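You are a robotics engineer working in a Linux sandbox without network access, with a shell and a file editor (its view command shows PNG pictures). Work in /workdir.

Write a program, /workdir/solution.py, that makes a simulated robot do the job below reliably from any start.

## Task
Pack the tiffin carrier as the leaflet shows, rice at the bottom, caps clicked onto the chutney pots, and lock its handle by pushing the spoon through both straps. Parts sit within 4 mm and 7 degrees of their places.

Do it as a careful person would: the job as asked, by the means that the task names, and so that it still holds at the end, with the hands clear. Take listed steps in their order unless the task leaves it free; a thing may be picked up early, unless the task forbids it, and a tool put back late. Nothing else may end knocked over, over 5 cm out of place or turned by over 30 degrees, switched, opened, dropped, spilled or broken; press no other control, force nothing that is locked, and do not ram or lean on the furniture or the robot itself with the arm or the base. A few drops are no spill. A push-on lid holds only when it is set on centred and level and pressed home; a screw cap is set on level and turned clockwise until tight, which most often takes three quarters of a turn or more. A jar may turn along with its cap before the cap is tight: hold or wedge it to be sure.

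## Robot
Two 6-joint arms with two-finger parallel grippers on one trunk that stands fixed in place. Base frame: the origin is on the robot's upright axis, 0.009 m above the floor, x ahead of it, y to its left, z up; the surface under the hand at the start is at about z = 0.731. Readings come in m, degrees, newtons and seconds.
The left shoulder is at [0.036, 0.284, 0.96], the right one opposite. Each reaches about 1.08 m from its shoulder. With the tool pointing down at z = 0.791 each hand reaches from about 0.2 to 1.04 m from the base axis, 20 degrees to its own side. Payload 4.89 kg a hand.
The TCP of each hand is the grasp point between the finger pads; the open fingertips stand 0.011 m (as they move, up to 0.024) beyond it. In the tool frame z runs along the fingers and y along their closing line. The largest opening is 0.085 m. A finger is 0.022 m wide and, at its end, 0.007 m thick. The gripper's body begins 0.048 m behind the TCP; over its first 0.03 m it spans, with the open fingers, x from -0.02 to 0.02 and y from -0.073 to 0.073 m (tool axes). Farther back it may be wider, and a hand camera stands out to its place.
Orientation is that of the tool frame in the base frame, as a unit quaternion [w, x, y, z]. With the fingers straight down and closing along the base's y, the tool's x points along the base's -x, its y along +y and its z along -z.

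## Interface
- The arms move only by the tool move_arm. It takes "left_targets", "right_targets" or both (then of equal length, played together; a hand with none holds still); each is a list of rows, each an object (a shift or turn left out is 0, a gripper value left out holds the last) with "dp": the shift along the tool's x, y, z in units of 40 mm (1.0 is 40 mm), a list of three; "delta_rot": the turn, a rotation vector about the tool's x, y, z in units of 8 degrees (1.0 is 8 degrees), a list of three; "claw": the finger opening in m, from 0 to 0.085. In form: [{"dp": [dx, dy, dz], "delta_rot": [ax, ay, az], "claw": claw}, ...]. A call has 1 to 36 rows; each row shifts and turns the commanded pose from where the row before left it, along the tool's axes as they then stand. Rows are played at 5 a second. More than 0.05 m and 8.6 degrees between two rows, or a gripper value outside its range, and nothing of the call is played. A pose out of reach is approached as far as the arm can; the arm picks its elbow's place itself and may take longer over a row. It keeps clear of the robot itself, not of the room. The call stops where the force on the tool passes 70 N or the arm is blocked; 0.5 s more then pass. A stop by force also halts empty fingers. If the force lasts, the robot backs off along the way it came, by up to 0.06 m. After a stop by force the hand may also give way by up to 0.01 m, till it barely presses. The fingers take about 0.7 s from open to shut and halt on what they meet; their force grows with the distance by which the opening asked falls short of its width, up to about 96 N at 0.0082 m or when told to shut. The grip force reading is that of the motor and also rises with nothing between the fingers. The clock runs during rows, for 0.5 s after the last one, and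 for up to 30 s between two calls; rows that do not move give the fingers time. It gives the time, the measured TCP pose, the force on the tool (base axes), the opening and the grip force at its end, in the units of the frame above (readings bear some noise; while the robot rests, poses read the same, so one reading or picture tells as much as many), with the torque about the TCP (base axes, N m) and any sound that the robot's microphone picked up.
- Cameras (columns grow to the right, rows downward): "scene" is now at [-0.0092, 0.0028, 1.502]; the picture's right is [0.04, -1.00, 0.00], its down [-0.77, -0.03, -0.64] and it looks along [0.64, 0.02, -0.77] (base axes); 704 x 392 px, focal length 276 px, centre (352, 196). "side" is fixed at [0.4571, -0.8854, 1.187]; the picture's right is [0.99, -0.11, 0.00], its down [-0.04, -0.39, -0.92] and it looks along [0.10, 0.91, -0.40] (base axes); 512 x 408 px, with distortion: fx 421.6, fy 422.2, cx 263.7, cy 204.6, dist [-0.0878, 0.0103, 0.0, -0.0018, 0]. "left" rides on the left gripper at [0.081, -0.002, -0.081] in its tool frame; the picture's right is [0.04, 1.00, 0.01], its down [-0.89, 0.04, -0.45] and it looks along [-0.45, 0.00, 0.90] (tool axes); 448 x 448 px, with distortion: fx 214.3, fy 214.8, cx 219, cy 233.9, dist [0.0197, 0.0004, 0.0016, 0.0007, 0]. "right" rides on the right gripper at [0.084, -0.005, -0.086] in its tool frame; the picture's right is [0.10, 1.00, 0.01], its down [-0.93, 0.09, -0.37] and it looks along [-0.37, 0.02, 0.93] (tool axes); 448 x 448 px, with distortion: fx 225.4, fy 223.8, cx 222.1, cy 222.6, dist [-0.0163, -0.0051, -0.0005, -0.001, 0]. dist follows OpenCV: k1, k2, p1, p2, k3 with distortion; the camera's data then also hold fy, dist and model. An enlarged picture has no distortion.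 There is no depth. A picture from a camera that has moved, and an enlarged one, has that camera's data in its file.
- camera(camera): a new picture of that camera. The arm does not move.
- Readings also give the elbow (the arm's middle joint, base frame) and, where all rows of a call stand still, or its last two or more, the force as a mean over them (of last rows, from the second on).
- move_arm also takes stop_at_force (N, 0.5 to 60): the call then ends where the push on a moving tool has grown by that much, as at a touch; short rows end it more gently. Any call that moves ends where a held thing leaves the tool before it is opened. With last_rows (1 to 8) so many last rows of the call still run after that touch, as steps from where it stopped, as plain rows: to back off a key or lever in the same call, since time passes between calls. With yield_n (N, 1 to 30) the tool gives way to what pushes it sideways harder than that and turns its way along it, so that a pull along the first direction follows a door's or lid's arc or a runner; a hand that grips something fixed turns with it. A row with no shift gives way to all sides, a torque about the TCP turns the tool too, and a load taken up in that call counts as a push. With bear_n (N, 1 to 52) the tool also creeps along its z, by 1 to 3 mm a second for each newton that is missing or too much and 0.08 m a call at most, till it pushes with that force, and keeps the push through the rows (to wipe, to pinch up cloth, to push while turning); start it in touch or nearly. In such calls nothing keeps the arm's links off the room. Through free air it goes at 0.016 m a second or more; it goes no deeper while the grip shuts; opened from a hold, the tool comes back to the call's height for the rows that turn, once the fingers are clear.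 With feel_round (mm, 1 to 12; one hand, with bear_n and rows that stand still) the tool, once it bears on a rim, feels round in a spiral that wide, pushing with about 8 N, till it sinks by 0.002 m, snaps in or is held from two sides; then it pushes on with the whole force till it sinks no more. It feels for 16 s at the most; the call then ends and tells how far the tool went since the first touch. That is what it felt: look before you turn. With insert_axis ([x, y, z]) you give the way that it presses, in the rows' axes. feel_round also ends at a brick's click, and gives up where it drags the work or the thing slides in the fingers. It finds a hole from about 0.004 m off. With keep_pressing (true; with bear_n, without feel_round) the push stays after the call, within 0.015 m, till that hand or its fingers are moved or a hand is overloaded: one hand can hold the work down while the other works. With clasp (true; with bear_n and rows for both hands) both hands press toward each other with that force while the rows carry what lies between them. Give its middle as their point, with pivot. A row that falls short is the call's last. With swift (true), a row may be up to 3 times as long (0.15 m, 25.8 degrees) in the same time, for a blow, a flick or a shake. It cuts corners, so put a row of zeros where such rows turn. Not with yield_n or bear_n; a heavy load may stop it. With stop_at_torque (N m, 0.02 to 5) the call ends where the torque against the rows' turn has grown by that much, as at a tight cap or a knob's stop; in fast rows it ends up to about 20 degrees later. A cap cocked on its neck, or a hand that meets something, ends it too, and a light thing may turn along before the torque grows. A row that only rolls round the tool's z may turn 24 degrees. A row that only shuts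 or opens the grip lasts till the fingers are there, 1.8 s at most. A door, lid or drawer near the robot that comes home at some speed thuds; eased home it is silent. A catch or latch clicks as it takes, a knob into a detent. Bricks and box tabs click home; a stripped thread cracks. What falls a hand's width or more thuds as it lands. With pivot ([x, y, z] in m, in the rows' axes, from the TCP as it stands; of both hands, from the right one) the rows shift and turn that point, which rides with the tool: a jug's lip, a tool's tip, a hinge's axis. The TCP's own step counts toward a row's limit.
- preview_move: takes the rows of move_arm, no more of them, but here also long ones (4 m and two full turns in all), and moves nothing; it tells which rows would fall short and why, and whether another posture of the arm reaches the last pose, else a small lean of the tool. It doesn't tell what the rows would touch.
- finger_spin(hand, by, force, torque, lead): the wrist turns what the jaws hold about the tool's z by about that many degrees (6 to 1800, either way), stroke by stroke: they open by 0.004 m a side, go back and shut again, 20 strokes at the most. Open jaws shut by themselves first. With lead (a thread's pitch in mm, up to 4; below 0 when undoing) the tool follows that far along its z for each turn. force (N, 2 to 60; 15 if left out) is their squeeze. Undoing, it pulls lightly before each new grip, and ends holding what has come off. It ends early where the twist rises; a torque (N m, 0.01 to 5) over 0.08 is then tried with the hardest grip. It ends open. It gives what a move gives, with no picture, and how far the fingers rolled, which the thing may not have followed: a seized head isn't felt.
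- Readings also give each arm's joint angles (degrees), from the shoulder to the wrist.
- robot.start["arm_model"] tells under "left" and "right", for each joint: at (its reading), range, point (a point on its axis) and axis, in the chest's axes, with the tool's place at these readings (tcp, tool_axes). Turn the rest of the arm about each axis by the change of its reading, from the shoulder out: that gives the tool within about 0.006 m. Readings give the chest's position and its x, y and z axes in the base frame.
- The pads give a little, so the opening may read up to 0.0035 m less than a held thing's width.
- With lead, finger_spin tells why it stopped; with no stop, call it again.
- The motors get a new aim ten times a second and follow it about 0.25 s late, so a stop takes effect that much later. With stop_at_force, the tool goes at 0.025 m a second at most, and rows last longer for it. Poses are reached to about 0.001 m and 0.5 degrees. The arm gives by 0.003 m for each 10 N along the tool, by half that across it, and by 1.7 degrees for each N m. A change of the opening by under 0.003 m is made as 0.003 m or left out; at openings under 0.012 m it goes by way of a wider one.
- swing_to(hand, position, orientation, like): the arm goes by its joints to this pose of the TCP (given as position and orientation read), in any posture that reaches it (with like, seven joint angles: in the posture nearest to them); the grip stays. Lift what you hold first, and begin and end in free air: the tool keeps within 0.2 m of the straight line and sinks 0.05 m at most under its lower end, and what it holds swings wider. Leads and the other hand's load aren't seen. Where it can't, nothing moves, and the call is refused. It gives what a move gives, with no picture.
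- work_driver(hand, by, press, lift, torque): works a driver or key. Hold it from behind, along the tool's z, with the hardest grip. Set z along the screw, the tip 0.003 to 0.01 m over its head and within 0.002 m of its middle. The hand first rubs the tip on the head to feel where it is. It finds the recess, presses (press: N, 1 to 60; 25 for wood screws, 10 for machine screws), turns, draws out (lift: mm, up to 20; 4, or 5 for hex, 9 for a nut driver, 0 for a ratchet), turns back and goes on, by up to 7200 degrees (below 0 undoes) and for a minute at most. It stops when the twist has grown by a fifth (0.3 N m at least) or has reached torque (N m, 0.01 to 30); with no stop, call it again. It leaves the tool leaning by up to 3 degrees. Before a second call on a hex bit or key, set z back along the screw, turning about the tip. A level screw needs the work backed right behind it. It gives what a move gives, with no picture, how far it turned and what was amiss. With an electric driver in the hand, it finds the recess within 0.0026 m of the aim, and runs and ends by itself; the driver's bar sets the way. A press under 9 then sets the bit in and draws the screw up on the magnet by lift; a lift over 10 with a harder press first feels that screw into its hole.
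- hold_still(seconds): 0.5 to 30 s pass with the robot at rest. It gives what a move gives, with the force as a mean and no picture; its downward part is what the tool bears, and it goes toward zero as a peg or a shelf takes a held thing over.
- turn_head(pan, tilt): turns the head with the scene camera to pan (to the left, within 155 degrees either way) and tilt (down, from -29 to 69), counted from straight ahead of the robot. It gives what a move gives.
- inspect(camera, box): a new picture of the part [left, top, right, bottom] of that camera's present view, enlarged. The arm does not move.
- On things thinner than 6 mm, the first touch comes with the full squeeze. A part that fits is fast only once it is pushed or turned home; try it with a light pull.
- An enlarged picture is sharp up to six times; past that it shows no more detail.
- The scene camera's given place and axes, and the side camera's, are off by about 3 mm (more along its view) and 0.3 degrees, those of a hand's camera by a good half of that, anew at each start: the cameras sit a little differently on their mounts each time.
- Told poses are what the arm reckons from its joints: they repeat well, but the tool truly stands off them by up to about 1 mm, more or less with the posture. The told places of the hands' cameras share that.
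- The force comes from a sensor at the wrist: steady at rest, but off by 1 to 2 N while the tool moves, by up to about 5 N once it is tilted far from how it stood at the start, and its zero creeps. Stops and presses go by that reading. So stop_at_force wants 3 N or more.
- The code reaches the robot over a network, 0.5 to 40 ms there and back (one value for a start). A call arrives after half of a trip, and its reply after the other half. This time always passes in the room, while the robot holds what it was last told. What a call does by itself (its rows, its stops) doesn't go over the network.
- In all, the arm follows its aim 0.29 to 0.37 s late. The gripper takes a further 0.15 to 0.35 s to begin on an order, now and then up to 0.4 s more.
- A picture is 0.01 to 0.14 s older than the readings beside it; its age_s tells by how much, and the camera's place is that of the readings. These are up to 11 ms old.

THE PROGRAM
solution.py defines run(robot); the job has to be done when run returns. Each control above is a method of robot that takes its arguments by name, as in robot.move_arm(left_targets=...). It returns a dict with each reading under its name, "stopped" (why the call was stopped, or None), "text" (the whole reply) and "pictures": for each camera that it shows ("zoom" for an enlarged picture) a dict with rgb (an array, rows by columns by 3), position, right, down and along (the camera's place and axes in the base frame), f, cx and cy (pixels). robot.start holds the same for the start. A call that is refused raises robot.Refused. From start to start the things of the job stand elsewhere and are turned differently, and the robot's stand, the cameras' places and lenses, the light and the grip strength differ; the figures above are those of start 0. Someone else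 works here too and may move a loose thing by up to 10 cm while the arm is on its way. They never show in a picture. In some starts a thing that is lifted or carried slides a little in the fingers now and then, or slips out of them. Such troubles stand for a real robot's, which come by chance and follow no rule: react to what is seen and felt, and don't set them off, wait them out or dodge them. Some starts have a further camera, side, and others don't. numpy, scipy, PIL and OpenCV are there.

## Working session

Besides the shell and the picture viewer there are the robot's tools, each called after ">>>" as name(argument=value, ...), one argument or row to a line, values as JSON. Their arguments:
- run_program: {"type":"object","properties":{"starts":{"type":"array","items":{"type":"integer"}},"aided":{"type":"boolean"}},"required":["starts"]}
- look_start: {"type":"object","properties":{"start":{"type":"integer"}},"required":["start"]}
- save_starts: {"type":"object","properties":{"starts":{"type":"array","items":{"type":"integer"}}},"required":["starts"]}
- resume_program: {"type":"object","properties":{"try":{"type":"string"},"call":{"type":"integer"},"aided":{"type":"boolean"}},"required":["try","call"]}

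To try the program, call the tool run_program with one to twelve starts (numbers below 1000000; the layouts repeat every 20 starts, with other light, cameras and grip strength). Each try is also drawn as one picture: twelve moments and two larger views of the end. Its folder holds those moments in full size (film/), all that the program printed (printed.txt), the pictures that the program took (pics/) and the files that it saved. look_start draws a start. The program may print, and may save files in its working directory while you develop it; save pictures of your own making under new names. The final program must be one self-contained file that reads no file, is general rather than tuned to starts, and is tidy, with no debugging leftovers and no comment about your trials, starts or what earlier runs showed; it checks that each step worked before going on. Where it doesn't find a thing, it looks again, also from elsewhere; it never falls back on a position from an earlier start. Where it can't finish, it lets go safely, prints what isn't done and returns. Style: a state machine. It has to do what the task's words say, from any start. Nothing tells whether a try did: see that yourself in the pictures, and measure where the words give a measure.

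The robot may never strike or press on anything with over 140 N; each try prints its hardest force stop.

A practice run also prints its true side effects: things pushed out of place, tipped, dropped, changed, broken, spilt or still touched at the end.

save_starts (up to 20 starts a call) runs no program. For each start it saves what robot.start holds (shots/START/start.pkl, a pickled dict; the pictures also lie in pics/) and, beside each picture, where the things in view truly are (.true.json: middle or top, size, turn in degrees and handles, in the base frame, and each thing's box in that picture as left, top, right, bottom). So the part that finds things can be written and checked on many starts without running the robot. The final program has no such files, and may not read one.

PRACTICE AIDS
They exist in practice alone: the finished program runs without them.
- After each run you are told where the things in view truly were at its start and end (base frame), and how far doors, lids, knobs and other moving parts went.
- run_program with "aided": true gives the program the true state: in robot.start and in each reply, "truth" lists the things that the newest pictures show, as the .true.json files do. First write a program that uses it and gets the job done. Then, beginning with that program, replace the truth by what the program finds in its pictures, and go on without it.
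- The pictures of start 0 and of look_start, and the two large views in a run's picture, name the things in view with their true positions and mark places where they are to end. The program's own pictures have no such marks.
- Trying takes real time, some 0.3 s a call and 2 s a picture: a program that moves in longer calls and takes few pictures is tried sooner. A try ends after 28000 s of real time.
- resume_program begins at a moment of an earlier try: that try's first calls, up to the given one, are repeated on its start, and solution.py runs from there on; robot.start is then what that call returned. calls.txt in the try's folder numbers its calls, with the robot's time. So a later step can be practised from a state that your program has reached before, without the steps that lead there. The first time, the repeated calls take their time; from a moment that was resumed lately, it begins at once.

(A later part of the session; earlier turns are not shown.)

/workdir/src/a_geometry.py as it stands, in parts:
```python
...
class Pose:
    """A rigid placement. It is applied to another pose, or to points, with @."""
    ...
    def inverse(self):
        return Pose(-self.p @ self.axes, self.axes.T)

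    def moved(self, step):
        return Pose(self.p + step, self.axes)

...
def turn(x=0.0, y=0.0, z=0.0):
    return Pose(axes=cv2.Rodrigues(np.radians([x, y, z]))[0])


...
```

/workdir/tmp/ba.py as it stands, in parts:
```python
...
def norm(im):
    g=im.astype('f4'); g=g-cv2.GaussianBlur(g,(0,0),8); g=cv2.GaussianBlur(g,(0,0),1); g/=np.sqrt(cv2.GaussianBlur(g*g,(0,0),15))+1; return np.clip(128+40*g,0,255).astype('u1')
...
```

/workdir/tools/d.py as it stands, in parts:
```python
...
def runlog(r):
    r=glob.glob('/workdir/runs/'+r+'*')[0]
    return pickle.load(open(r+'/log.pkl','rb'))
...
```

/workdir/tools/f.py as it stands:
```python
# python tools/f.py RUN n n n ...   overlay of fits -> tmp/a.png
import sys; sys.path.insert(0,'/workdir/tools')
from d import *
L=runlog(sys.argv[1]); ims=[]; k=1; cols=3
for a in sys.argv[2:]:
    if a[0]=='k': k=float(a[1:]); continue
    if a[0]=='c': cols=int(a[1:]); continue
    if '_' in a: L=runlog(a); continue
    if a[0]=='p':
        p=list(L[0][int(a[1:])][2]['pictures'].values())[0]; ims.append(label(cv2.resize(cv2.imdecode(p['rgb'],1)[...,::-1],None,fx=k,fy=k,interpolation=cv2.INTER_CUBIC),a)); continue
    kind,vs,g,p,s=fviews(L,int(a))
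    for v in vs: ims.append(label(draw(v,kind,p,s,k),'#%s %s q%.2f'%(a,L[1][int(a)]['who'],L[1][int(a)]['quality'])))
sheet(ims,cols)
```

```bash
cd /workdir && cut -c1-190 runs/018_start0/trace.txt | head -150
```

```text
   3 SURVEY rice tin 
  16     parts 16
  16 CALIBRATE rice tin 
  30   #0 calibrate tin q 0.89 [543.8 198.6 741.8] d [ 0.4  2.6 -3.8] yaw 0.0 tilt 0.0 s 1.0010 | err [0.8 0.6 0.3] yaw - tilt* 0
  49   #1 calibrate tin q 0.78 [ 547.1 -185.4  741.8] d [-0.4 -0.9  3. ] yaw 0.0 tilt 0.0 s 0.9996 | err [ 0.1 -0.4  0.3] yaw - tilt* 0
  53   #2 calibrate frame q 0.64 [695.5  31.3 742.4] d [-0.7  2.9  0.6] yaw 92.5 tilt 0.0  
  55 LOOK rice tin right
  60   #3 look rice tin q 0.80 [543.6 198.5 742.1] d [ 0.2  0.3 -0.3] yaw 89.7 tilt 0.0  | err [0.6 0.5 0.6] yaw -0.3 tilt* 0
  60   #4 look laddu q 0.92 [620.9 147.6 741.6] d [ 0.  -0.4 -0.8] yaw 0.0 tilt 0.0  | err [ 0.9 -0.4 -0.4] yaw - tilt* 0
  60 PLAN rice tin 
  60     cost 0.11 [480.8 198.8 801.5] yaw -90 pitch -0.0 roll 0.0 way [ 0.  0. 45.] cpu 0.2
  60 TAKE rice tin left
  63   #5 take rice tin q 0.95 [543.4 198.5 742.5] d [-0.2 -0.   0.4] yaw 89.6 tilt 0.0  | err [0.4 0.5 1. ] yaw -0.4 tilt* 0
  65     l {'stop_at_force': 4}  [480.4 199.3 802.8] F [0.3, 0.0, 0.2] w 13.6 g 0.4  
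  66     l  claw 0.0 [480.7 199.2 803. ] F [2.0, -0.4, 0.5] w 3.5 g 91.8  
  68   #6 measure_load rice tin q 0.85 [540.7 199.  786.6] d [-2.5 -0.1 -1.6] yaw 89.7 tilt 0.9  | err [ 0.1 -0.   1.1] yaw -0.3 tilt* 1
  69 AIM rice tin 
  73   #7 remeasure frame q 0.67 [695.9  31.9 743.6] d [-0.   0.  -0.7] yaw 91.9 tilt 0.0  
  74   #8 measure_load rice tin q 0.85 [676.9 -35.3 927.1] d [-0.1  0.2 -0.3] yaw 92.2 tilt 0.3  | err [0.  0.7 0.6] yaw 0.2 tilt* 0
  74     cost 0.07 [634.8  29.9 805.2] yaw -88 pitch -0.1 roll 0.9 way [  0.    0.  176.2] cpu 0.2
  74 PLACE rice tin 
  81     l {'stop_at_force': 4}  [637.6  29.5 806.8] F [-0.6, -0.1, -1.8] w 3.5 g 91.3 TOUCH 
  82     l  claw 13.5 [637.6  29.5 806.9] F [0.2, 0.0, 0.6] w 13.9 g 0.1  
  84 CHECK rice tin 
  88   #9 check rice tin q 0.87 [699.2  31.2 745.4] d [ 3.3 -0.6 -1.4] yaw 91.9 tilt 0.0  | err [ 0.2  0.2 -0.1] yaw -0.1 tilt* 0
  88 LOOK quartered tin left
  93   #10 look quartered tin q 0.69 [ 547.4 -185.4  742. ] d [ 1.7 -0.9 -0.5] yaw 28.1 tilt 0.0  | err [ 0.4 -0.4  0.5] yaw 0.1 tilt* 0
  93   #11 look cap q 0.79 [ 615.7 -292.3  742.6] d [-0.5 -0.4  0.2] yaw 0.0 tilt 0.0  | err [-0.3 -0.3  0.1] yaw - tilt* 0
  93 PLAN quartered tin 
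  93     cost 0.17 [ 577.  -240.8  796.3] yaw 28 pitch -0.0 roll 0.0 way [ 0.  0. 45.] cpu 0.1
  93 TAKE quartered tin right
  96   #12 take quartered tin q 0.08 [ 547.8 -185.   742.5] d [0.4 0.4 0.6] yaw 28.1 tilt 0.0  | err [-21.2 -52.    1. ] yaw 1.1 tilt* 0
  96 !! TROUBLE it has moved
  96 RECOVER quartered tin 
  98 LOOK quartered tin right
 102   #13 look cap q 0.77 [ 615.4 -291.9  743.1] d [-0.2  0.3  0.5] yaw 0.0 tilt 0.0  | err [-0.6  0.1  0.6] yaw - tilt* 0
 102   #14 look quartered tin q 0.62 [ 568.7 -133.1  742. ] d [-0.1  0.6 -0.4] yaw 26.7 tilt 0.0  | err [-0.3 -0.1  0.5] yaw -0.3 tilt* 0
 102 !! TROUBLE it isn't where it was last seen
 102 RECOVER quartered tin 
 102 LOOK quartered tin right
 106   #15 look lid q 0.82 [ 710.8 -173.1  741.5] d [ 0.5 -0.6 -1. ] yaw -0.0 tilt 1.0  | err [-0.4 -0.1 -0.5] yaw - tilt* 0
 106   #16 look spoon q 0.82 [511.4  20.6 753.6] d [-7.7 -0.3 11.2] yaw -88.1 tilt 0.0  | err [ 0.4 -0.4  1.6] yaw -0.1 tilt* 0
 106   #17 look handle q 0.65 [578.2  12.1 743.2] d [ 0.1 -0.3  0.8] yaw 111.8 tilt 0.0  | err [0.2 0.1 0.7] yaw -0.2 tilt* 0
 106   #18 look laddu q 0.84 [646.  -70.8 741.1] d [ 0.2  0.1 -1.3] yaw 0.0 tilt 0.0  | err [-0.   0.2 -0.9] yaw - tilt* 0
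 106   #19 look quartered tin q 0.66 [ 568.7 -133.3  742.2] d [-0.  -0.1  0.1] yaw 26.8 tilt 0.0  | err [-0.3 -0.3  0.7] yaw -0.2 tilt* 0
 106 PLAN quartered tin 
 106     cost 0.17 [540.4 -77.2 796.5] yaw 27 pitch -0.0 roll 0.0 way [ 0.  0. 45.] cpu 0.2
 106 TAKE quartered tin right
 109   #20 take quartered tin q 0.76 [ 568.9 -133.4  741.5] d [ 0.2 -0.1 -0.7] yaw 26.9 tilt 0.0  | err [-0.1 -0.4 -0. ] yaw -0.1 tilt* 0
 111     r {'stop_at_force': 4}  [540.7 -77.3 796.4] F [0.2, 0.3, 1.4] w 13.3 g 0.0  
 112     r  claw 0.0 [540.6 -77.3 796.5] F [-0.3, -0.3, 1.4] w 3.5 g 91.7  
 114   #21 measure_load quartered tin q 0.75 [ 568.9 -132.2  786.7] d [ 0.1  0.9 -0.9] yaw 27.2 tilt 1.2  | err [ 1.  -0.7 -0.8] yaw 0.2 tilt* 0
 115 AIM quartered tin 
 119   #22 remeasure rice tin q 0.69 [698.4  30.9 745.4] d [-0.3  0.   2. ] yaw 92.0 tilt 0.0  | err [-0.6 -0.1 -0.1] yaw 0.0 tilt* 0
 119   #23 remeasure straps q 0.37 [697.8  31.3 743.6] d [-0.6  0.4  0. ] yaw 92.1 tilt 0.0  
 120   #24 measure_load quartered tin q 0.76 [820.2 107.1 928.4] d [-0.3 -0.3  0.4] yaw 92.3 tilt 0.5  | err [-0.   0.1 -0.1] yaw 0.3 tilt* 1
 120     cost 0.07 [636.6  28.6 841.2] yaw 92 pitch -0.3 roll -0.1 way [  0.    0.  134.6] cpu 0.1
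 120 PLACE quartered tin 
 126     r {'stop_at_force': 4}  [636.7  29.1 843.3] F [0.4, 0.0, 1.1] w 3.5 g 91.7 TOUCH 
 127     r  claw 13.5 [636.6  29.1 843.3] F [0.3, 0.0, 0.8] w 13.9 g 0.2  
 129 CHECK quartered tin 
 133   #25 check quartered tin q 0.69 [698.1  31.2 788.1] d [-0.3  0.3 -0.3] yaw 91.7 tilt 0.0  | err [ 0.1  0.2 -0.4] yaw -0.3 tilt* 0
 133 LOOK idli 1 right
 137   #26 look idli q 0.92 [ 507.5 -337.6  742.9] d [-0.5 -0.1  0.4] yaw 0.0 tilt 0.0  | err [-0.5  0.4  0.4] yaw - tilt* 0
 137 PLAN idli 1 
 137     cost 0.51 [ 500.4 -337.6  770.2] yaw 0 pitch -24.0 roll 0.0 way [ 0.  0. 45.] cpu 0.7
 137 TAKE idli 1 right
 140   #27 take idli q 0.87 [ 507.9 -337.7  742.9] d [ 0.4 -0.1  0.1] yaw 0.0 tilt 0.0  | err [-0.1  0.3  0.4] yaw - tilt* 0
 142     r {'stop_at_force': 4}  [ 501.  -338.1  769.3] F [1.5, 1.6, 0.9] w 56.3 g 0.0  
 143     r  claw 47.3 [ 500.9 -338.1  769.3] F [1.3, 0.9, 1.0] w 47.3 g 0.0  
 144     r  claw 43.7 [ 500.9 -338.1  769.4] F [1.2, 1.1, 1.4] w 44.1 g 4.5  
 146   #28 measure_load idli q 0.65 [ 507.3 -337.9  787.2] d [ 0.2 -0.1  0.2] yaw 0.4 tilt 0.0  | err [ 0.3  0.1 -0.3] yaw - tilt* 0
 147 AIM idli 1 
 151   #29 remeasure quartered tin q 0.67 [698.   30.9 788.3] d [-1.1  0.7  0.2] yaw 91.6 tilt 0.0  | err [ 0.  -0.1 -0.2] yaw -0.4 tilt* 0
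 151   #30 remeasure straps q 0.88 [697.4  31.  742.1] d [-0.6  0.1 -1.5] yaw 92.0 tilt 0.0  
 152   #31 measure_load idli q 0.50 [713.7 -47.5 950.3] d [ 0.2 -0.1  0.2] yaw -43.2 tilt 0.1  | err [ 0.7 -0.5 -0.2] yaw - tilt* 0
 152     cost 0.34 [719.2  10.9 829. ] yaw -43 pitch -24.0 roll -0.0 way [ 0.  0. 50.] cpu 0.4
 152 PLACE idli 1 
 157     r {'stop_at_force': 4}  [718.1  11.7 828.1] F [2.0, 1.5, 1.3] w 44.1 g 4.7  
 158     r  claw 48.9 [718.1  11.7 828.1] F [1.8, 1.4, 1.5] w 48.7 g 0.1  
 160 CHECK idli 1 
 164   #32 check idli q 0.39 [720.4   7.  796.3] d [-4.1  1.1  3.4] yaw -43.4 tilt 0.0  | err [-6.6 -1.   2.8] yaw - tilt* 0
 164 !! TROUBLE it doesn't sit right
 164 RECOVER idli 1 
 164 LOOK idli 1 right
 168   #33 look idli q 0.46 [723.9  16.4 801.2] d [3.5 9.4 4.9] yaw -38.5 tilt 40.6  | err [-6.3  2.4  5.2] yaw - tilt* 0
 168 PLAN idli 1 
 168 !! TROUBLE no hand can get at it
 168 RECOVER idli 1 
 168 LOOK idli 1 right
 172   #34 look idli q 0.53 [727.6   7.6 795.3] d [ 3.7 -8.8 -5.9] yaw -39.5 tilt 33.1  | err [-3.7  3.4  0.1] yaw - tilt* 0
 172 PLAN idli 1 
 172 !! TROUBLE no hand can get at it
 172 RECOVER idli 1 
 172 LOOK idli 1 right
 176   #35 look idli q 0.43 [721.1   6.8 798.5] d [-6.4 -0.8  3.2] yaw -36.1 tilt 31.8  | err [-4.2  4.1  3.4] yaw - tilt* 0
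 176 !! TROUBLE it isn't where it was last seen
 176 RECOVER idli 1 
 176 LOOK idli 1 right
 181   #36 look idli q 0.88 [495.5 426.9 731.8] d [  7.5   6.6 -10.6] yaw 0.0 tilt 0.0  | err [0.5 0.9 0.3] yaw - tilt* 0
 181 PLAN idli 1 
 181     cost 0.60 [495.5 419.9 759.2] yaw 90 pitch -24.0 roll 0.0 way [ 0.  0. 45.] cpu 0.7
 181 TAKE idli 1 left
 184   #37 take idli q 0.87 [495.9 426.7 731.9] d [ 0.4 -0.2  0.1] yaw 0.0 tilt 0.0  | err [0.9 0.7 0.4] yaw - tilt* 0
 186     l {'stop_at_force': 4}  [495.5 420.1 759.3] F [0.2, -0.5, 0.8] w 56.3 g 0.8  
 187     l  claw 47.3 [495.5 420.1 759.3] F [0.2, -0.5, 0.8] w 47.3 g 0.1  
 188     l  claw 43.7 [495.5 420.  759.6] F [0.2, -0.5, 1.5] w 43.5 g 9.9  
 190   #38 measure_load idli q 0.88 [495.3 428.5 776. ] d [ 0.2  0.8 -0.4] yaw 0.1 tilt 0.2  | err [0.3 1.5 0.5] yaw - tilt* 0
 191 AIM idli 1 
 195   #39 remeasure quartered tin q 0.79 [697.9  32.  788.7] d [-1.1  0.1  0.4] yaw 91.8 tilt 0.0  | err [-0.1  1.   0.2] yaw -0.2 tilt* 0
 195   #40 remeasure straps q 0.75 [697.8  34.5 742.2] d [-0.1  2.5  0.1] yaw 91.6 tilt 0.0  
 196   #41 measure_load idli q 0.64 [712.5 -47.8 952.7] d [ 0.2  0.  -0.4] yaw -133.0 tilt 0.3  | err [ 1.5 -0.8  0.2] yaw - tilt* 1
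 196     cost 0.36 [718.8  12.6 829.3] yaw -43 pitch -24.0 roll -0.0 way [-7.6  7.1 48.9] cpu 0.3
 196 PLACE idli 1 
 200     l {'stop_at_force': 4}  [717.   14.9 842.3] F [0.3, -0.3, 1.6] w 43.5 g 10.5 TOUCH 
 201     l {'stop_at_force': 4}  [717.1  14.3 842.1] F [0.7, 0.0, 2.2] w 43.5 g 10.2 TOUCH 
 203     l {'stop_at_force': 4}  [716.9  16.4 842.4] F [0.5, -0.4, 1.2] w 43.5 g 9.7 TOUCH 
 204     l {'stop_at_force': 4}  [717.1  15.7 842.3] F [0.1, -0.8, 2.0] w 43.5 g 9.9 TOUCH 
 206     l {'stop_at_force': 4}  [714.8  14.8 842.3] F [0.5, -0.4, 2.0] w 43.5 g 9.5 TOUCH 
 207     l {'stop_at_force': 4}  [714.9  14.9 842.2] F [0.8, 0.1, 2.0] w 43.5 g 10.2 TOUCH 
 209     l {'stop_at_force': 4}  [717.   13.  842.5] F [0.5, -0.7, 1.6] w 43.5 g 10.7 TOUCH 
 210     l {'stop_at_force': 4}  [716.9  13.1 842.4] F [0.2, -0.4, 2.7] w 43.5 g 10.1 TOUCH 
 212     l {'stop_at_force': 4}  [718.2  14.  842.5] F [0.7, -0.3, 1.6] w 43.5 g 9.7 TOUCH 
 213     l {'stop_at_force': 4}  [718.1  14.  842.5] F [0.3, 0.0, 1.8] w 43.5 g 10.5 TOUCH 
 215     l {'stop_at_force': 4}  [716.6  17.3 842.4] F [0.1, -0.9, 1.1] w 43.5 g 10.3 TOUCH 
 216     l {'stop_at_force': 4}  [716.6  17.3 842.3] F [0.3, -0.5, 2.6] w 43.5 g 11.0 TOUCH 
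 218     l {'stop_at_force': 4}  [715.5  16.3 842.4] F [0.5, -0.3, 1.6] w 43.5 g 10.1 TOUCH 
 219     l {'stop_at_force': 4}  [715.3  16.3 842.3] F [0.4, -0.6, 2.6] w 43.5 g 10.4 TOUCH 
 221     l {'stop_at_force': 4}  [714.2  14.3 842.2] F [0.4, -0.3, 1.8] w 43.5 g 10.4 TOUCH 
 222     l {'stop_at_force': 4}  [714.2  14.4 842.1] F [0.3, -0.3, 2.3] w 43.5 g 10.2 TOUCH 
 224     l {'stop_at_force': 4}  [715.5  12.3 842.2] F [0.4, -0.2, 1.6] w 43.5 g 10.5 TOUCH 
 225     l {'stop_at_force': 4}  [715.4  12.4 842.1] F [0.4, -0.4, 2.2] w 43.5 g 9.9 TOUCH 
 227     l {'stop_at_force': 4}  [716.3  12.7 842.1] F [0.8, -0.5, 1.6] w 43.5 g 10.2 TOUCH 
 228     l {'stop_at_force': 4}  [716.2  12.6 842.1] F [0.6, -0.2, 1.5] w 43.5 g 10.2 TOUCH 
 230     l {'stop_at_force': 4}  [719.1  12.6 842.2] F [0.5, 0.0, 1.2] w 43.5 g 10.2 TOUCH 
 231     l {'stop_at_force': 4}  [719.1  12.5 842.1] F [0.4, -0.1, 2.0] w 43.5 g 10.2 TOUCH 
 233     l {'stop_at_force': 4}  [719.2  14.4 842.3] F [0.5, -0.5, 1.4] w 43.5 g 10.4 TOUCH 
 234     l {'stop_at_force': 4}  [719.1  14.5 842.3] F [0.4, -0.6, 1.9] w 43.5 g 10.0 TOUCH 
 236     l {'stop_at_force': 4}  [718.4  16.2 842.3] F [0.4, 0.0, 1.2] w 43.5 g 10.4 TOUCH 
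 237     l {'stop_at_force': 4}  [718.3  16.1 842.2] F [0.7, -1.1, 2.0] w 43.5 g 10.1 TOUCH 
 238 !! TROUBLE it doesn't go into its place
 238 RECOVER idli 1 
 240 AIM idli 1 
 244   #42 remeasure quartered tin q 0.78 [698.1  31.8 788.5] d [-1.   0.6  1.2] yaw 91.7 tilt 0.0  | err [0.1 0.8 0. ] yaw -0.3 tilt* 0
 244   #43 remeasure straps q 0.92 [697.9  32.1 742.4] d [-0.2  0.3  0.3] yaw 91.5 tilt 0.0  
 245   #44 measure_load idli q 0.65 [714.8 -46.8 954. ] d [-0.3 -0.2  0.4] yaw -133.0 tilt 0.5  | err [ 0.7 -0.9  0.5] yaw - tilt* 2
 245     cost 0.32 [719.2  12.5 829.2] yaw -43 pitch -24.0 roll -0.0 way [-7.6  7.1 48.9] cpu 0.3
 245 PLACE idli 1 
 249     l {'stop_at_force': 4}  [717.2  14.9 842.1] F [0.8, -0.6, 1.7] w 43.5 g 10.6 TOUCH 
 250     l {'stop_at_force': 4}  [717.1  14.4 842. ] F [0.7, -0.3, 2.0] w 43.5 g 10.0 TOUCH 
```

```bash
cd /workdir && python tools/f.py 018_start0 32 33 31 41 c3 k1.2 && cat > tools/l.py <<'E'
# python tools/l.py RUN a b : list calls
import sys; sys.path.insert(0,'/workdir/tools')
from d import *
L=runlog(sys.argv[1])[0]
for i in range(int(sys.argv[2]),min(len(L),int(sys.argv[3])+1)):
    n,kw,r=L[i]
    if n!='move_arm': print(i,n,kw); continue
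    h='left' if 'left_targets' in kw else 'right'; rows=kw[h+'_targets']
    w,x,y,z=r[h+'_orientation']; P=Pose(1000*np.array(r[h+'_position']),Rotation.from_quat([x,y,z,w]).as_matrix())
    print(i,h[0],len(rows),'dp',40*sum(np.array(q.get('dp',[0,0,0])) for q in rows),'rot',8*sum(np.array(q.get('delta_rot',[0,0,0])) for q in rows),'->',P.p,'zax',np.degrees(P.axes[:2,2]),'yaw %.1f'%(P@turn(y=180)).yaw,'F',r[h+'_force'],'t',r['time_s'],(r['stopped'] or '')[:30])
E
python tools/l.py 018_start0 60 84
```

```text
60 inspect {'camera': 'left', 'box': [97, 38, 339, 280]}
61 l 5 dp [  53.3  -112.83  -10.28] rot [-13.8    1.06  14.29] -> [482.  197.7 985.2] zax [-0.24 -0.08] yaw -90.4 F [0.6, -0.3, -0.2] t 95.0 
62 l 9 dp [ -0.     0.   138.97] rot [0. 0. 0.] -> [481.4 197.8 845.5] zax [ 0.08 -0.08] yaw -90.4 F [0.2, 0.0, 0.1] t 97.4 
63 inspect {'camera': 'left', 'box': [181, 128, 424, 370]}
64 l 4 dp [ 1.15 -0.82 12.09] rot [0.08 0.08 0.  ] -> [480.5 199.5 834.5] zax [ 0.08 -0.08] yaw -90.4 F [0.1, 0.0, 0.4] t 98.9 
65 l 15 dp [-0.04  0.04 31.5 ] rot [0. 0. 0.] -> [480.4 199.3 802.8] zax [ 0.08 -0.08] yaw -90.4 F [0.3, 0.0, 0.2] t 102.5 
66 l 1 dp [0 0 0] rot [0 0 0] -> [480.7 199.2 803. ] zax [ 0.08 -0.08] yaw -90.5 F [2.0, -0.4, 0.5] t 103.9 
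67 l 6 dp [ -0.08   0.13 -44.58] rot [-0.   -0.   -0.14] -> [480.7 199.6 847.8] zax [-0.24 -0.08] yaw -90.4 F [-0.3, 0.1, -3.7] t 105.8 
68 inspect {'camera': 'left', 'box': [82, 82, 448, 448]}
69 l 7 dp [   0.2    -0.2  -138.97] rot [0. 0. 0.] -> [480.6 198.5 986.9] zax [-0.24 -0.08] yaw -90.4 F [0.5, 0.2, -3.0] t 107.9 
70 l 16 dp [-235.47  293.29    0.12] rot [-0.64 -0.13 -2.58] -> [777.8 -31.9 987.1] zax [ 0.33 -0.16] yaw -88.1 F [-0.1, 0.0, -2.8] t 111.7 
71 inspect {'camera': 'left', 'box': [70, 43, 254, 226]}
72 l 8 dp [   0.48 -161.46   -1.57] rot [0. 0. 0.] -> [616.1 -37.5 987.6] zax [ 0.65 -0.15] yaw -87.9 F [0.5, -0.2, -3.2] t 114.0 
73 inspect {'camera': 'left', 'box': [188, 49, 370, 230]}
74 inspect {'camera': 'left', 'box': [86, 86, 448, 448]}
75 l 4 dp [66.75 20.43 -0.99] rot [-0.26 -0.    0.46] -> [634.2  29.7 989.1] zax [0.81 0.18] yaw -88.1 F [0.1, -0.4, -2.8] t 115.6 
76 l 3 dp [ 0.01 -0.09  6.16] rot [0. 0. 0.] -> [634.1  29.4 982.9] zax [0.81 0.18] yaw -88.1 F [0.1, 0.1, -2.7] t 116.8 
77 l 3 dp [0.51 0.71 1.56] rot [-0.08 -0.29  0.09] -> [634.8  30.7 980.8] zax [ 0.9  -0.39] yaw -88.5 F [0.3, 0.3, -2.5] t 118.1 
78 l 36 dp [ 0.3  -0.79 50.33] rot [-0. -0.  0.] -> [635.6  30.1 930.9] zax [ 0.9  -0.39] yaw -88.5 F [0.7, -0.3, -2.6] t 125.9 
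79 l 36 dp [ 0.3  -0.79 50.33] rot [0. 0. 0.] -> [636.6  30.1 880.2] zax [ 0.9  -0.39] yaw -88.5 F [0.0, 0.0, -2.6] t 133.8 
80 l 36 dp [ 0.3  -0.79 50.33] rot [0. 0. 0.] -> [637.4  29.  829.8] zax [ 0.9  -0.39] yaw -88.4 F [-0.2, 0.1, -2.9] t 141.6 
81 l 19 dp [ 0.15 -0.4  25.17] rot [ 0.  0. -0.] -> [637.6  29.5 806.8] zax [ 0.9  -0.39] yaw -88.4 F [-0.6, -0.1, -1.8] t 145.8 stopped in row 19 (left hand):
82 l 1 dp [0 0 0] rot [0 0 0] -> [637.6  29.5 806.9] zax [ 0.9  -0.39] yaw -88.4 F [0.2, 0.0, 0.6] t 147.1 
83 l 19 dp [  -0.53   -0.03 -174.57] rot [0. 0. 0.] -> [635.   30.5 982. ] zax [ 1.06 -0.39] yaw -88.4 F [0.1, 0.1, -0.4] t 151.5 
84 l 2 dp [-0.04  0.1  -6.16] rot [0. 0. 0.] -> [634.7  30.9 988.1] zax [ 0.9  -0.39] yaw -88.4 F [0.2, 0.1, 0.3] t 152.5 
```

View /workdir/tmp/a.png

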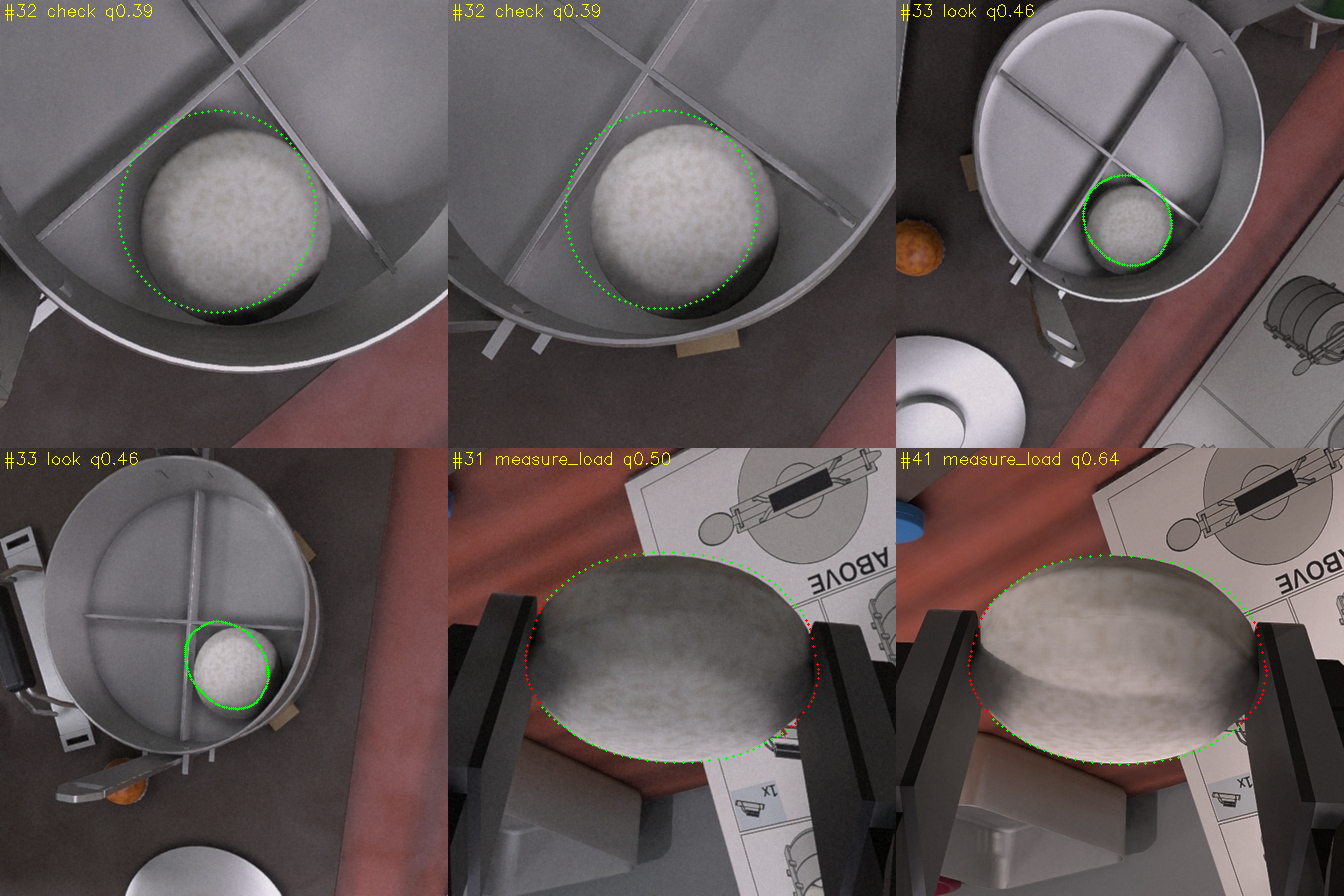

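View /workdir/runs/018_start0/film.png

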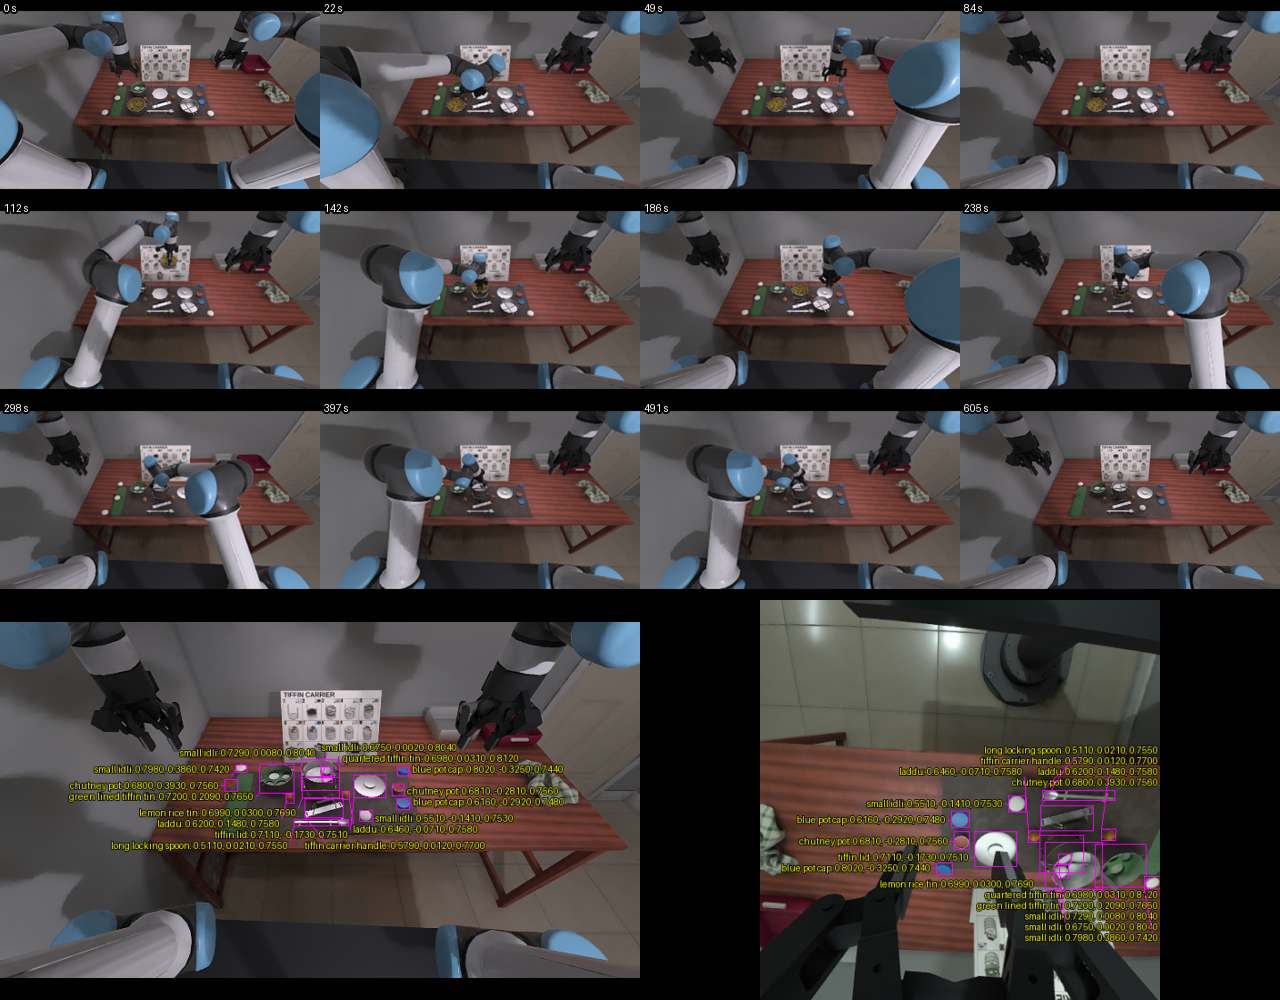

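```bash
cd /workdir && cut -c1-190 runs/018_start1/trace.txt | head -90; grep -v "stop_at" runs/018_start0/trace.txt | tail -32 | cut -c1-190; ls runs/018_start0/film pics tmp | head -120
```

```text
   3 SURVEY rice tin 
  16     parts 16
  16 CALIBRATE rice tin 
  30   #0 calibrate tin q 0.77 [456.5 220.2 757. ] d [ 0.6  0.4 -1.9] yaw 0.0 tilt 0.0 s 1.0470 | err [-0.5  0.2 -1.5] yaw - tilt* 0
  49   #1 calibrate tin q 0.87 [ 483.4 -179.2  758.2] d [-1.4 -0.3  0.1] yaw 0.0 tilt 0.0 s 1.0456 | err [-1.6 -0.2 -0.3] yaw - tilt* 0
  53   #2 calibrate frame q 0.68 [626.2  16.  758.3] d [-19.4  -1.8   0.1] yaw 92.8 tilt 0.0  
  55 LOOK rice tin right
  60   #3 look rice tin q 0.86 [648.8 207.9 757.6] d [ 0.2  0.4 -0.7] yaw -71.2 tilt 0.0  | err [-0.2 -0.1 -0.9] yaw -0.2 tilt* 0
  60 PLAN rice tin 
  60     cost 0.12 [711.  229.  818.6] yaw 109 pitch -0.0 roll 0.0 way [ 0.  0. 45.] cpu 0.2
  60 TAKE rice tin left
  63   #4 take rice tin q 0.88 [648.6 208.4 757.8] d [-0.2  0.5  0.2] yaw -71.4 tilt 0.0  | err [-0.4  0.4 -0.7] yaw -0.4 tilt* 0
  65     l {'stop_at_force': 4}  [711.3 229.4 820.2] F [0.0, -0.5, 0.1] w 14.0 g 0.0  
  66     l  claw 0.0 [711.2 229.3 820.1] F [-0.2, -0.8, 0.1] w 3.8 g 67.2  
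  68   #5 measure_load rice tin q 0.71 [650.5 208.6 802.9] d [ 1.5 -0.3 -0.9] yaw -71.5 tilt 0.7  | err [ 0.3 -0.2  0.4] yaw 0.5 tilt* 1
  69 AIM rice tin 
  73   #6 remeasure frame q 0.76 [626.2  15.7 757.9] d [ 0.  -0.3 -0.4] yaw 92.7 tilt 0.0  
  74   #7 measure_load rice tin q 0.79 [641.   82.9 949.9] d [ 0.4 -0.2 -0.5] yaw -87.5 tilt 0.1  | err [ 0.  -0.2  0.4] yaw 0.5 tilt* 1
  74     cost 0.06 [690.8  18.6 821.1] yaw 93 pitch -0.9 roll 0.5 way [  0.    0.  185.5] cpu 0.2
  74 PLACE rice tin 
  81     l {'stop_at_force': 4}  [689.   21.2 824.5] F [0.8, 0.6, -1.3] w 3.8 g 67.2 TOUCH 
  82     l {'stop_at_force': 4}  [688.8  20.2 824. ] F [0.4, 0.1, -2.5] w 3.8 g 67.3 TOUCH 
  83     l  claw 13.7 [688.8  20.4 824.2] F [0.0, 0.2, -0.2] w 14.0 g 0.1  
  85 CHECK rice tin 
  89   #8 check rice tin q 0.88 [624.3  17.7 761.1] d [-2.   2.  -0.3] yaw 92.1 tilt 0.0  | err [ 0.3 -0.3 -1.4] yaw 0.1 tilt* 0
  89 LOOK quartered tin left
  93   #9 look quartered tin q 0.75 [456.6 220.  757.6] d [ 0.9  0.  -0.7] yaw 12.2 tilt 0.0  | err [-0.4  0.  -0.9] yaw 0.2 tilt* 0
  93   #10 look pot q 0.71 [406.3 327.5 758. ] d [ 1.3 -0.2 -0.3] yaw 0.0 tilt 0.0  | err [ 0.3 -0.5 -1. ] yaw - tilt* 0
  93   #11 look laddu q 0.82 [459.2 322.2 758.3] d [ 0.2 -0.4 -0. ] yaw 0.0 tilt 0.0  | err [ 0.2  0.2 -0.2] yaw - tilt* 0
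  93 PLAN quartered tin 
  93     cost 0.15 [470.5 155.8 813.3] yaw -168 pitch -0.0 roll 0.0 way [ 0.  0. 45.] cpu 0.1
  93 TAKE quartered tin left
  96   #12 take quartered tin q 0.67 [456.4 220.4 757.5] d [-0.2  0.4 -0. ] yaw 12.4 tilt 0.0  | err [-0.6  0.4 -1. ] yaw 0.4 tilt* 0
  98     l {'stop_at_force': 4}  [469.8 156.  814.4] F [0.4, 0.0, 0.1] w 14.0 g 0.1  
  99     l  claw 0.0 [469.8 156.  814.4] F [0.3, 0.2, 0.1] w 3.8 g 66.7  
 101   #13 measure_load quartered tin q 0.73 [456.6 218.7 802.6] d [ 0.9 -1.5 -0.9] yaw 13.4 tilt 0.3  | err [ 0.7 -0.3  0.1] yaw 0.4 tilt* 0
 102 AIM quartered tin 
 106   #14 remeasure rice tin q 0.76 [624.5  17.5 761.1] d [0.2 0.3 0. ] yaw 92.1 tilt 0.0  | err [ 0.5 -0.5 -1.4] yaw 0.1 tilt* 0
 106   #15 remeasure straps q 0.94 [625.   16.6 758.2] d [ 0.5 -0.9  0.3] yaw 92.6 tilt 0.0  
 107   #16 measure_load quartered tin q 0.65 [494.2 -52.7 950.4] d [ 0.5 -0.6 -0.1] yaw 93.0 tilt 0.9  | err [ 1.2  0.9 -0.1] yaw -5.0 tilt* 1
 107     cost 0.06 [687.9  18.2 860.8] yaw -90 pitch -0.5 roll 0.1 way [  0.    0.  140.8] cpu 0.1
 107 PLACE quartered tin 
 111     l {'stop_at_force': 4}  [688.2  17.8 965.5] F [0.2, 0.1, -1.3] w 2.8 g 66.2 TOUCH 
 112     l {'stop_at_force': 4}  [688.2  17.9 965.4] F [0.4, 0.2, -1.3] w 2.8 g 65.4 TOUCH 
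 114     l {'stop_at_force': 4}  [687.3  19.3 965.4] F [0.6, 0.1, -0.5] w 2.8 g 65.4 TOUCH 
 115     l {'stop_at_force': 4}  [687.2  19.3 965.3] F [0.3, 0.4, 0.1] w 2.8 g 65.3 TOUCH 
 117     l {'stop_at_force': 4}  [687.1  18.4 965.3] F [0.3, 0.1, -0.5] w 2.8 g 65.7 TOUCH 
 118     l {'stop_at_force': 4}  [687.   18.4 965.1] F [-0.3, 0.4, 0.1] w 2.8 g 65.3 TOUCH 
 120     l {'stop_at_force': 4}  [687.6  16.5 965.1] F [0.2, 0.5, -0.1] w 2.8 g 65.1 TOUCH 
 121     l {'stop_at_force': 4}  [687.4  16.7 964.6] F [0.2, 0.5, -0.5] w 2.8 g 65.3 TOUCH 
 123     l {'stop_at_force': 4}  [689.9  18.1 964.9] F [0.3, -0.2, -0.7] w 2.8 g 65.5 TOUCH 
 124     l {'stop_at_force': 4}  [689.7  17.7 964.8] F [0.0, -0.3, -0.4] w 2.8 g 66.0 TOUCH 
 126     l {'stop_at_force': 4}  [688.2  20.5 965.3] F [0.9, -1.1, 0.4] w 2.8 g 65.6 TOUCH 
 127     l {'stop_at_force': 4}  [688.2  20.2 964.5] F [0.5, -0.7, -0.4] w 2.8 g 65.8 TOUCH 
 128     l {'stop_at_force': 4}  [687.9  20.3 964.9] F [0.9, -1.7, 0.2] w 2.8 g 66.1 TOUCH 
 130     l {'stop_at_force': 4}  [686.2  20.2 965.1] F [0.5, -0.3, 0.4] w 2.8 g 65.1 TOUCH 
 131     l {'stop_at_force': 4}  [686.2  20.2 964.7] F [0.5, -0.1, 0.8] w 2.8 g 65.5 TOUCH 
 133     l {'stop_at_force': 4}  [685.4  18.3 964.4] F [0.4, 0.1, -0.8] w 2.8 g 65.4 TOUCH 
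 134     l {'stop_at_force': 4}  [685.   18.3 964.9] F [0.4, 0.0, -0.6] w 2.8 g 65.8 TOUCH 
 136     l {'stop_at_force': 4}  [686.6  16.3 965. ] F [0.7, 0.2, 0.0] w 2.8 g 65.8 TOUCH 
 137     l {'stop_at_force': 4}  [686.5  16.4 964.8] F [0.2, 0.1, 0.3] w 2.8 g 65.8 TOUCH 
 139     l {'stop_at_force': 4}  [687.8  16.2 964.8] F [0.3, 0.4, -0.1] w 2.8 g 65.2 TOUCH 
 140     l {'stop_at_force': 4}  [687.7  16.3 964.4] F [0.6, 0.2, -0.6] w 2.8 g 65.7 TOUCH 
 142     l {'stop_at_force': 4}  [689.3  15.9 964.5] F [0.5, 0.1, -0.5] w 2.8 g 65.2 TOUCH 
 143     l {'stop_at_force': 4}  [690.2  15.8 959.8] F [-0.1, 0.3, -0.4] w 2.8 g 66.1 TOUCH 
 144     l {'stop_at_force': 4}  [690.2  15.5 958.9] F [0.4, 0.3, -1.2] w 2.8 g 65.4 TOUCH 
 146     l {'stop_at_force': 4}  [690.1  15.9 865.2] F [1.4, -0.1, -1.8] w 2.8 g 65.2 TOUCH 
 147     l {'stop_at_force': 4}  [690.1  16.  863.6] F [0.1, 0.3, -0.1] w 2.8 g 65.6 TOUCH 
 148     l  claw 13.7 [690.   16.  863.6] F [0.3, 0.0, -0.4] w 14.0 g 0.1  
 150 CHECK quartered tin 
 154   #17 check quartered tin q 0.72 [625.5  15.2 804.9] d [ 1.1 -2.3 -1.1] yaw 97.5 tilt 0.0  | err [ 0.5  0.2 -2.6] yaw 0.5 tilt* 0
 154 LOOK idli 1 left
 158   #18 look pot q 0.92 [406.  327.8 757.9] d [-0.2  0.3 -0.1] yaw 0.0 tilt 0.0  | err [ 0.  -0.2 -1.1] yaw - tilt* 0
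 158   #19 look idli q 0.95 [423.7 427.6 746.9] d [  6.7   6.  -11.4] yaw 0.0 tilt 0.0  | err [-0.3 -0.4 -0.1] yaw - tilt* 0
 158   #20 look idli q 0.98 [507.9 430.5 746.6] d [  8.1   6.1 -11.7] yaw 0.0 tilt 0.0  | err [ 0.9 -0.5 -0.4] yaw - tilt* 0
 158 PLAN idli 1 
 158     cost 0.67 [423.7 424.1 775.4] yaw 90 pitch -12.0 roll 0.0 way [ 0.  0. 45.] cpu 0.7
 158 TAKE idli 1 left
 161   #21 take idli q 0.93 [423.5 427.9 747.2] d [-0.2  0.3  0.3] yaw 0.0 tilt 0.0  | err [-0.5 -0.1  0.2] yaw - tilt* 0
 163     l {'stop_at_force': 4}  [423.5 424.  774.8] F [1.3, -0.6, 0.3] w 58.1 g 0.0  
 164     l  claw 49.4 [423.3 424.  774.8] F [1.2, -0.5, 0.3] w 49.3 g 0.1  
 165     l  claw 45.8 [423.3 423.9 775.1] F [1.2, -0.5, 0.7] w 45.5 g 8.0  
 167   #22 measure_load idli q 0.80 [424.1 428.8 791. ] d [0.2 1.6 0.3] yaw -0.3 tilt 0.2  | err [0.1 0.8 0. ] yaw - tilt* 0
 168 AIM idli 1 
 172   #23 remeasure quartered tin q 0.74 [625.3  15.6 806. ] d [-0.2  0.4  1. ] yaw 97.5 tilt 0.0  | err [ 0.3  0.6 -1.5] yaw 0.5 tilt* 0
 172   #24 remeasure straps q 0.87 [625.   17.  757.8] d [-0.4  1.4 -0.5] yaw 97.2 tilt 0.0  
 173   #25 measure_load idli q 0.72 [652.6 -64.4 972.7] d [ 0.3  0.4 -0.6] yaw -127.4 tilt 11.9  | err [ 1.8  0.  -0.5] yaw - tilt* 12
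 173     cost 0.33 [648.6  -2.7 846.9] yaw -38 pitch -24.0 roll -0.0 way [-8.6  6.6 51.2] cpu 0.3
 173 PLACE idli 1 
 178     l {'stop_at_force': 4}  [647.5  -2.3 848.4] F [0.6, 0.0, -2.3] w 45.5 g 8.2  
 245     cost 0.32 [719.2  12.5 829.2] yaw -43 pitch -24.0 roll -0.0 way [-7.6  7.1 48.9] cpu 0.3
 245 PLACE idli 1 
 287 !! TROUBLE it doesn't go into its place
 287 RECOVER idli 1 
 289 AIM idli 1 
 290   #45 measure_load idli q 0.52 [718.4  13.5 930.8] d [0.1 0.  0.3] yaw -133.5 tilt 0.3  | err [ 1.4 -0.5  0.3] yaw - tilt* 2
 290     cost 0.07 [ 548.8 -136.5  771.4] yaw -58 pitch -24.0 roll -0.0 way [ 0.  0. 45.] cpu 0.1
 290 PLACE idli 1 
 295     l  claw 48.9 [ 547.4 -135.3  773.1] F [1.0, 0.1, 0.3] w 48.7 g 0.1  
 297 !! TROUBLE it was set aside for a better grip
 297 RECOVER idli 1 
 297 LOOK idli 1 left
 301   #46 look pot q 0.89 [681.2 394.1 742. ] d [ 0.6  0.7 -0.4] yaw 0.0 tilt 0.0  | err [ 1.2  1.1 -0.5] yaw - tilt* 0
 301   #47 look idli q 0.87 [628.1 367.5 743. ] d [0.2 0.6 0.6] yaw 0.0 tilt 0.0  | err [0.1 0.5 0.5] yaw - tilt* 0
 301 PLAN idli 1 
 301     cost 0.56 [633.1 372.5 770.4] yaw -135 pitch -24.0 roll 0.0 way [ 0.  0. 45.] cpu 0.6
 301 TAKE idli 1 left
 304   #48 take idli q 0.88 [628.  367.9 742.8] d [-0.1  0.5 -0.3] yaw 0.0 tilt 0.0  | err [0.  0.9 0.3] yaw - tilt* 0
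 307     l  claw 47.3 [633.  372.5 769.9] F [1.7, 0.4, -1.3] w 47.6 g 0.1  
 308     l  claw 43.7 [633.1 372.5 770. ] F [1.4, 0.6, -1.2] w 44.4 g 3.9  
 310   #49 measure_load idli q 0.60 [627.6 367.5 787.4] d [-0.2  0.1 -0. ] yaw -0.2 tilt 0.2  | err [ 0.7  0.6 -0.1] yaw - tilt* 0
 311 AIM idli 1 
 315   #50 remeasure quartered tin q 0.80 [698.3  31.6 788.4] d [-1.   0.5  1.3] yaw 91.7 tilt 0.0  | err [ 0.3  0.6 -0.1] yaw -0.3 tilt* 0
 315   #51 remeasure straps q 0.90 [698.2  32.1 742.3] d [-0.1  0.5 -0.1] yaw 91.4 tilt 0.0  
 316   #52 measure_load idli q 0.64 [712.7 -48.2 954. ] d [ 0.3 -0.3  0.1] yaw 91.5 tilt 0.1  | err [ 0.7 -0.2  0.5] yaw - tilt* 0
 316     cost 0.34 [719.6  11.8 829. ] yaw -43 pitch -24.0 roll -0.0 way [-7.6  7.1 48.9] cpu 0.3
 316 PLACE idli 1 
 336     l  claw 48.9 [719.   11.5 834. ] F [0.5, -0.4, 0.6] w 49.3 g 0.7  
 338 CHECK idli 1 
 342   #53 check idli q 0.46 [723.8  15.9 801. ] d [-1.1  9.4  8.1] yaw -36.8 tilt 34.1  | err [-6.4  2.2  5.7] yaw - tilt* 0
 342 !! TROUBLE it doesn't sit right
 342 FINISH idli 1 
pics:

runs/018_start0/film:
00_0s.png
01_22s.png
02_49s.png
03_84s.png
04_112s.png
05_142s.png
06_186s.png
07_238s.png
08_298s.png
09_397s.png
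10_491s.png
11_605s.png

tmp:
a.png
b.png
ba.py
c.png
cal.pkl
cal0.pkl
ims.pkl
m.py
o1.txt
o2.txt
reach.py
rows.pkl
t1.py
t10.py
t2.py
t3.py
t4.py
t5.py
t6.py
t7.py
t8.py
t9.py
```

```bash
cd /workdir && cat > tmp/u1.py <<'E'
import sys; sys.path.insert(0,'/workdir/tools')
from d import *
def P(r,h):
    w,x,y,z=r[h+'_orientation']; return Pose(1000*np.array(r[h+'_position']),Rotation.from_quat([x,y,z,w]).as_matrix())
Ls=[runlog('018_start0')[0],runlog('018_start1')[0]]
for name,q,qr in [('exact',0,0),('.04',.04,0),('.05',.05,0),('.1',.1,0),('.2',.2,0),('.1,.01',.1,.01),('.1,.05',.1,.05),('.1,.0573',.1,.0573),('.1,.1',.1,.1),('.1,.08',.1,.08)]:
    E=[];A=[]
    for L in Ls:
        for i in range(1,len(L)):
            n,kw,r=L[i]
            if n!='move_arm' or r['stopped']: continue
            h='left' if 'left_targets' in kw else 'right'; rows=kw[h+'_targets']
            j=max(k for k in range(i) if h+'_position' in L[k][2])
            if len(rows)<8 or L[j][2].get('stopped'): continue
            p=P(L[j][2],h)
            for row in rows:
                dp=40*np.array(row['dp']); dr=8*np.array(row['delta_rot'])
                if q: dp=np.round(dp/q)*q
                if qr: dr=np.round(dr/qr)*qr
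                p=p@turn(*dr).moved(dp)
            e=p.inverse()@P(r,h); 
            if abs(np.array([x['delta_rot'] for x in rows])).max()<1e-3: E.append(np.linalg.norm(e.p))
            else: A.append(np.linalg.norm(e.rotation))
    print(name,len(E),np.mean(E).round(3),np.mean(A).round(3))
E
python tmp/u1.py; python tools/f.py 018_start1 13 16 018_start0 23 c2 k1.3
```

```text
exact 40 0.876 0.296
.04 40 0.945 0.296
.05 40 0.838 0.296
.1 40 0.65 0.296
.2 40 1.18 0.296
.1,.01 40 0.65 0.294
.1,.05 40 0.65 0.354
.1,.0573 40 0.65 0.368
.1,.1 40 0.65 0.491
.1,.08 40 0.65 0.424
```

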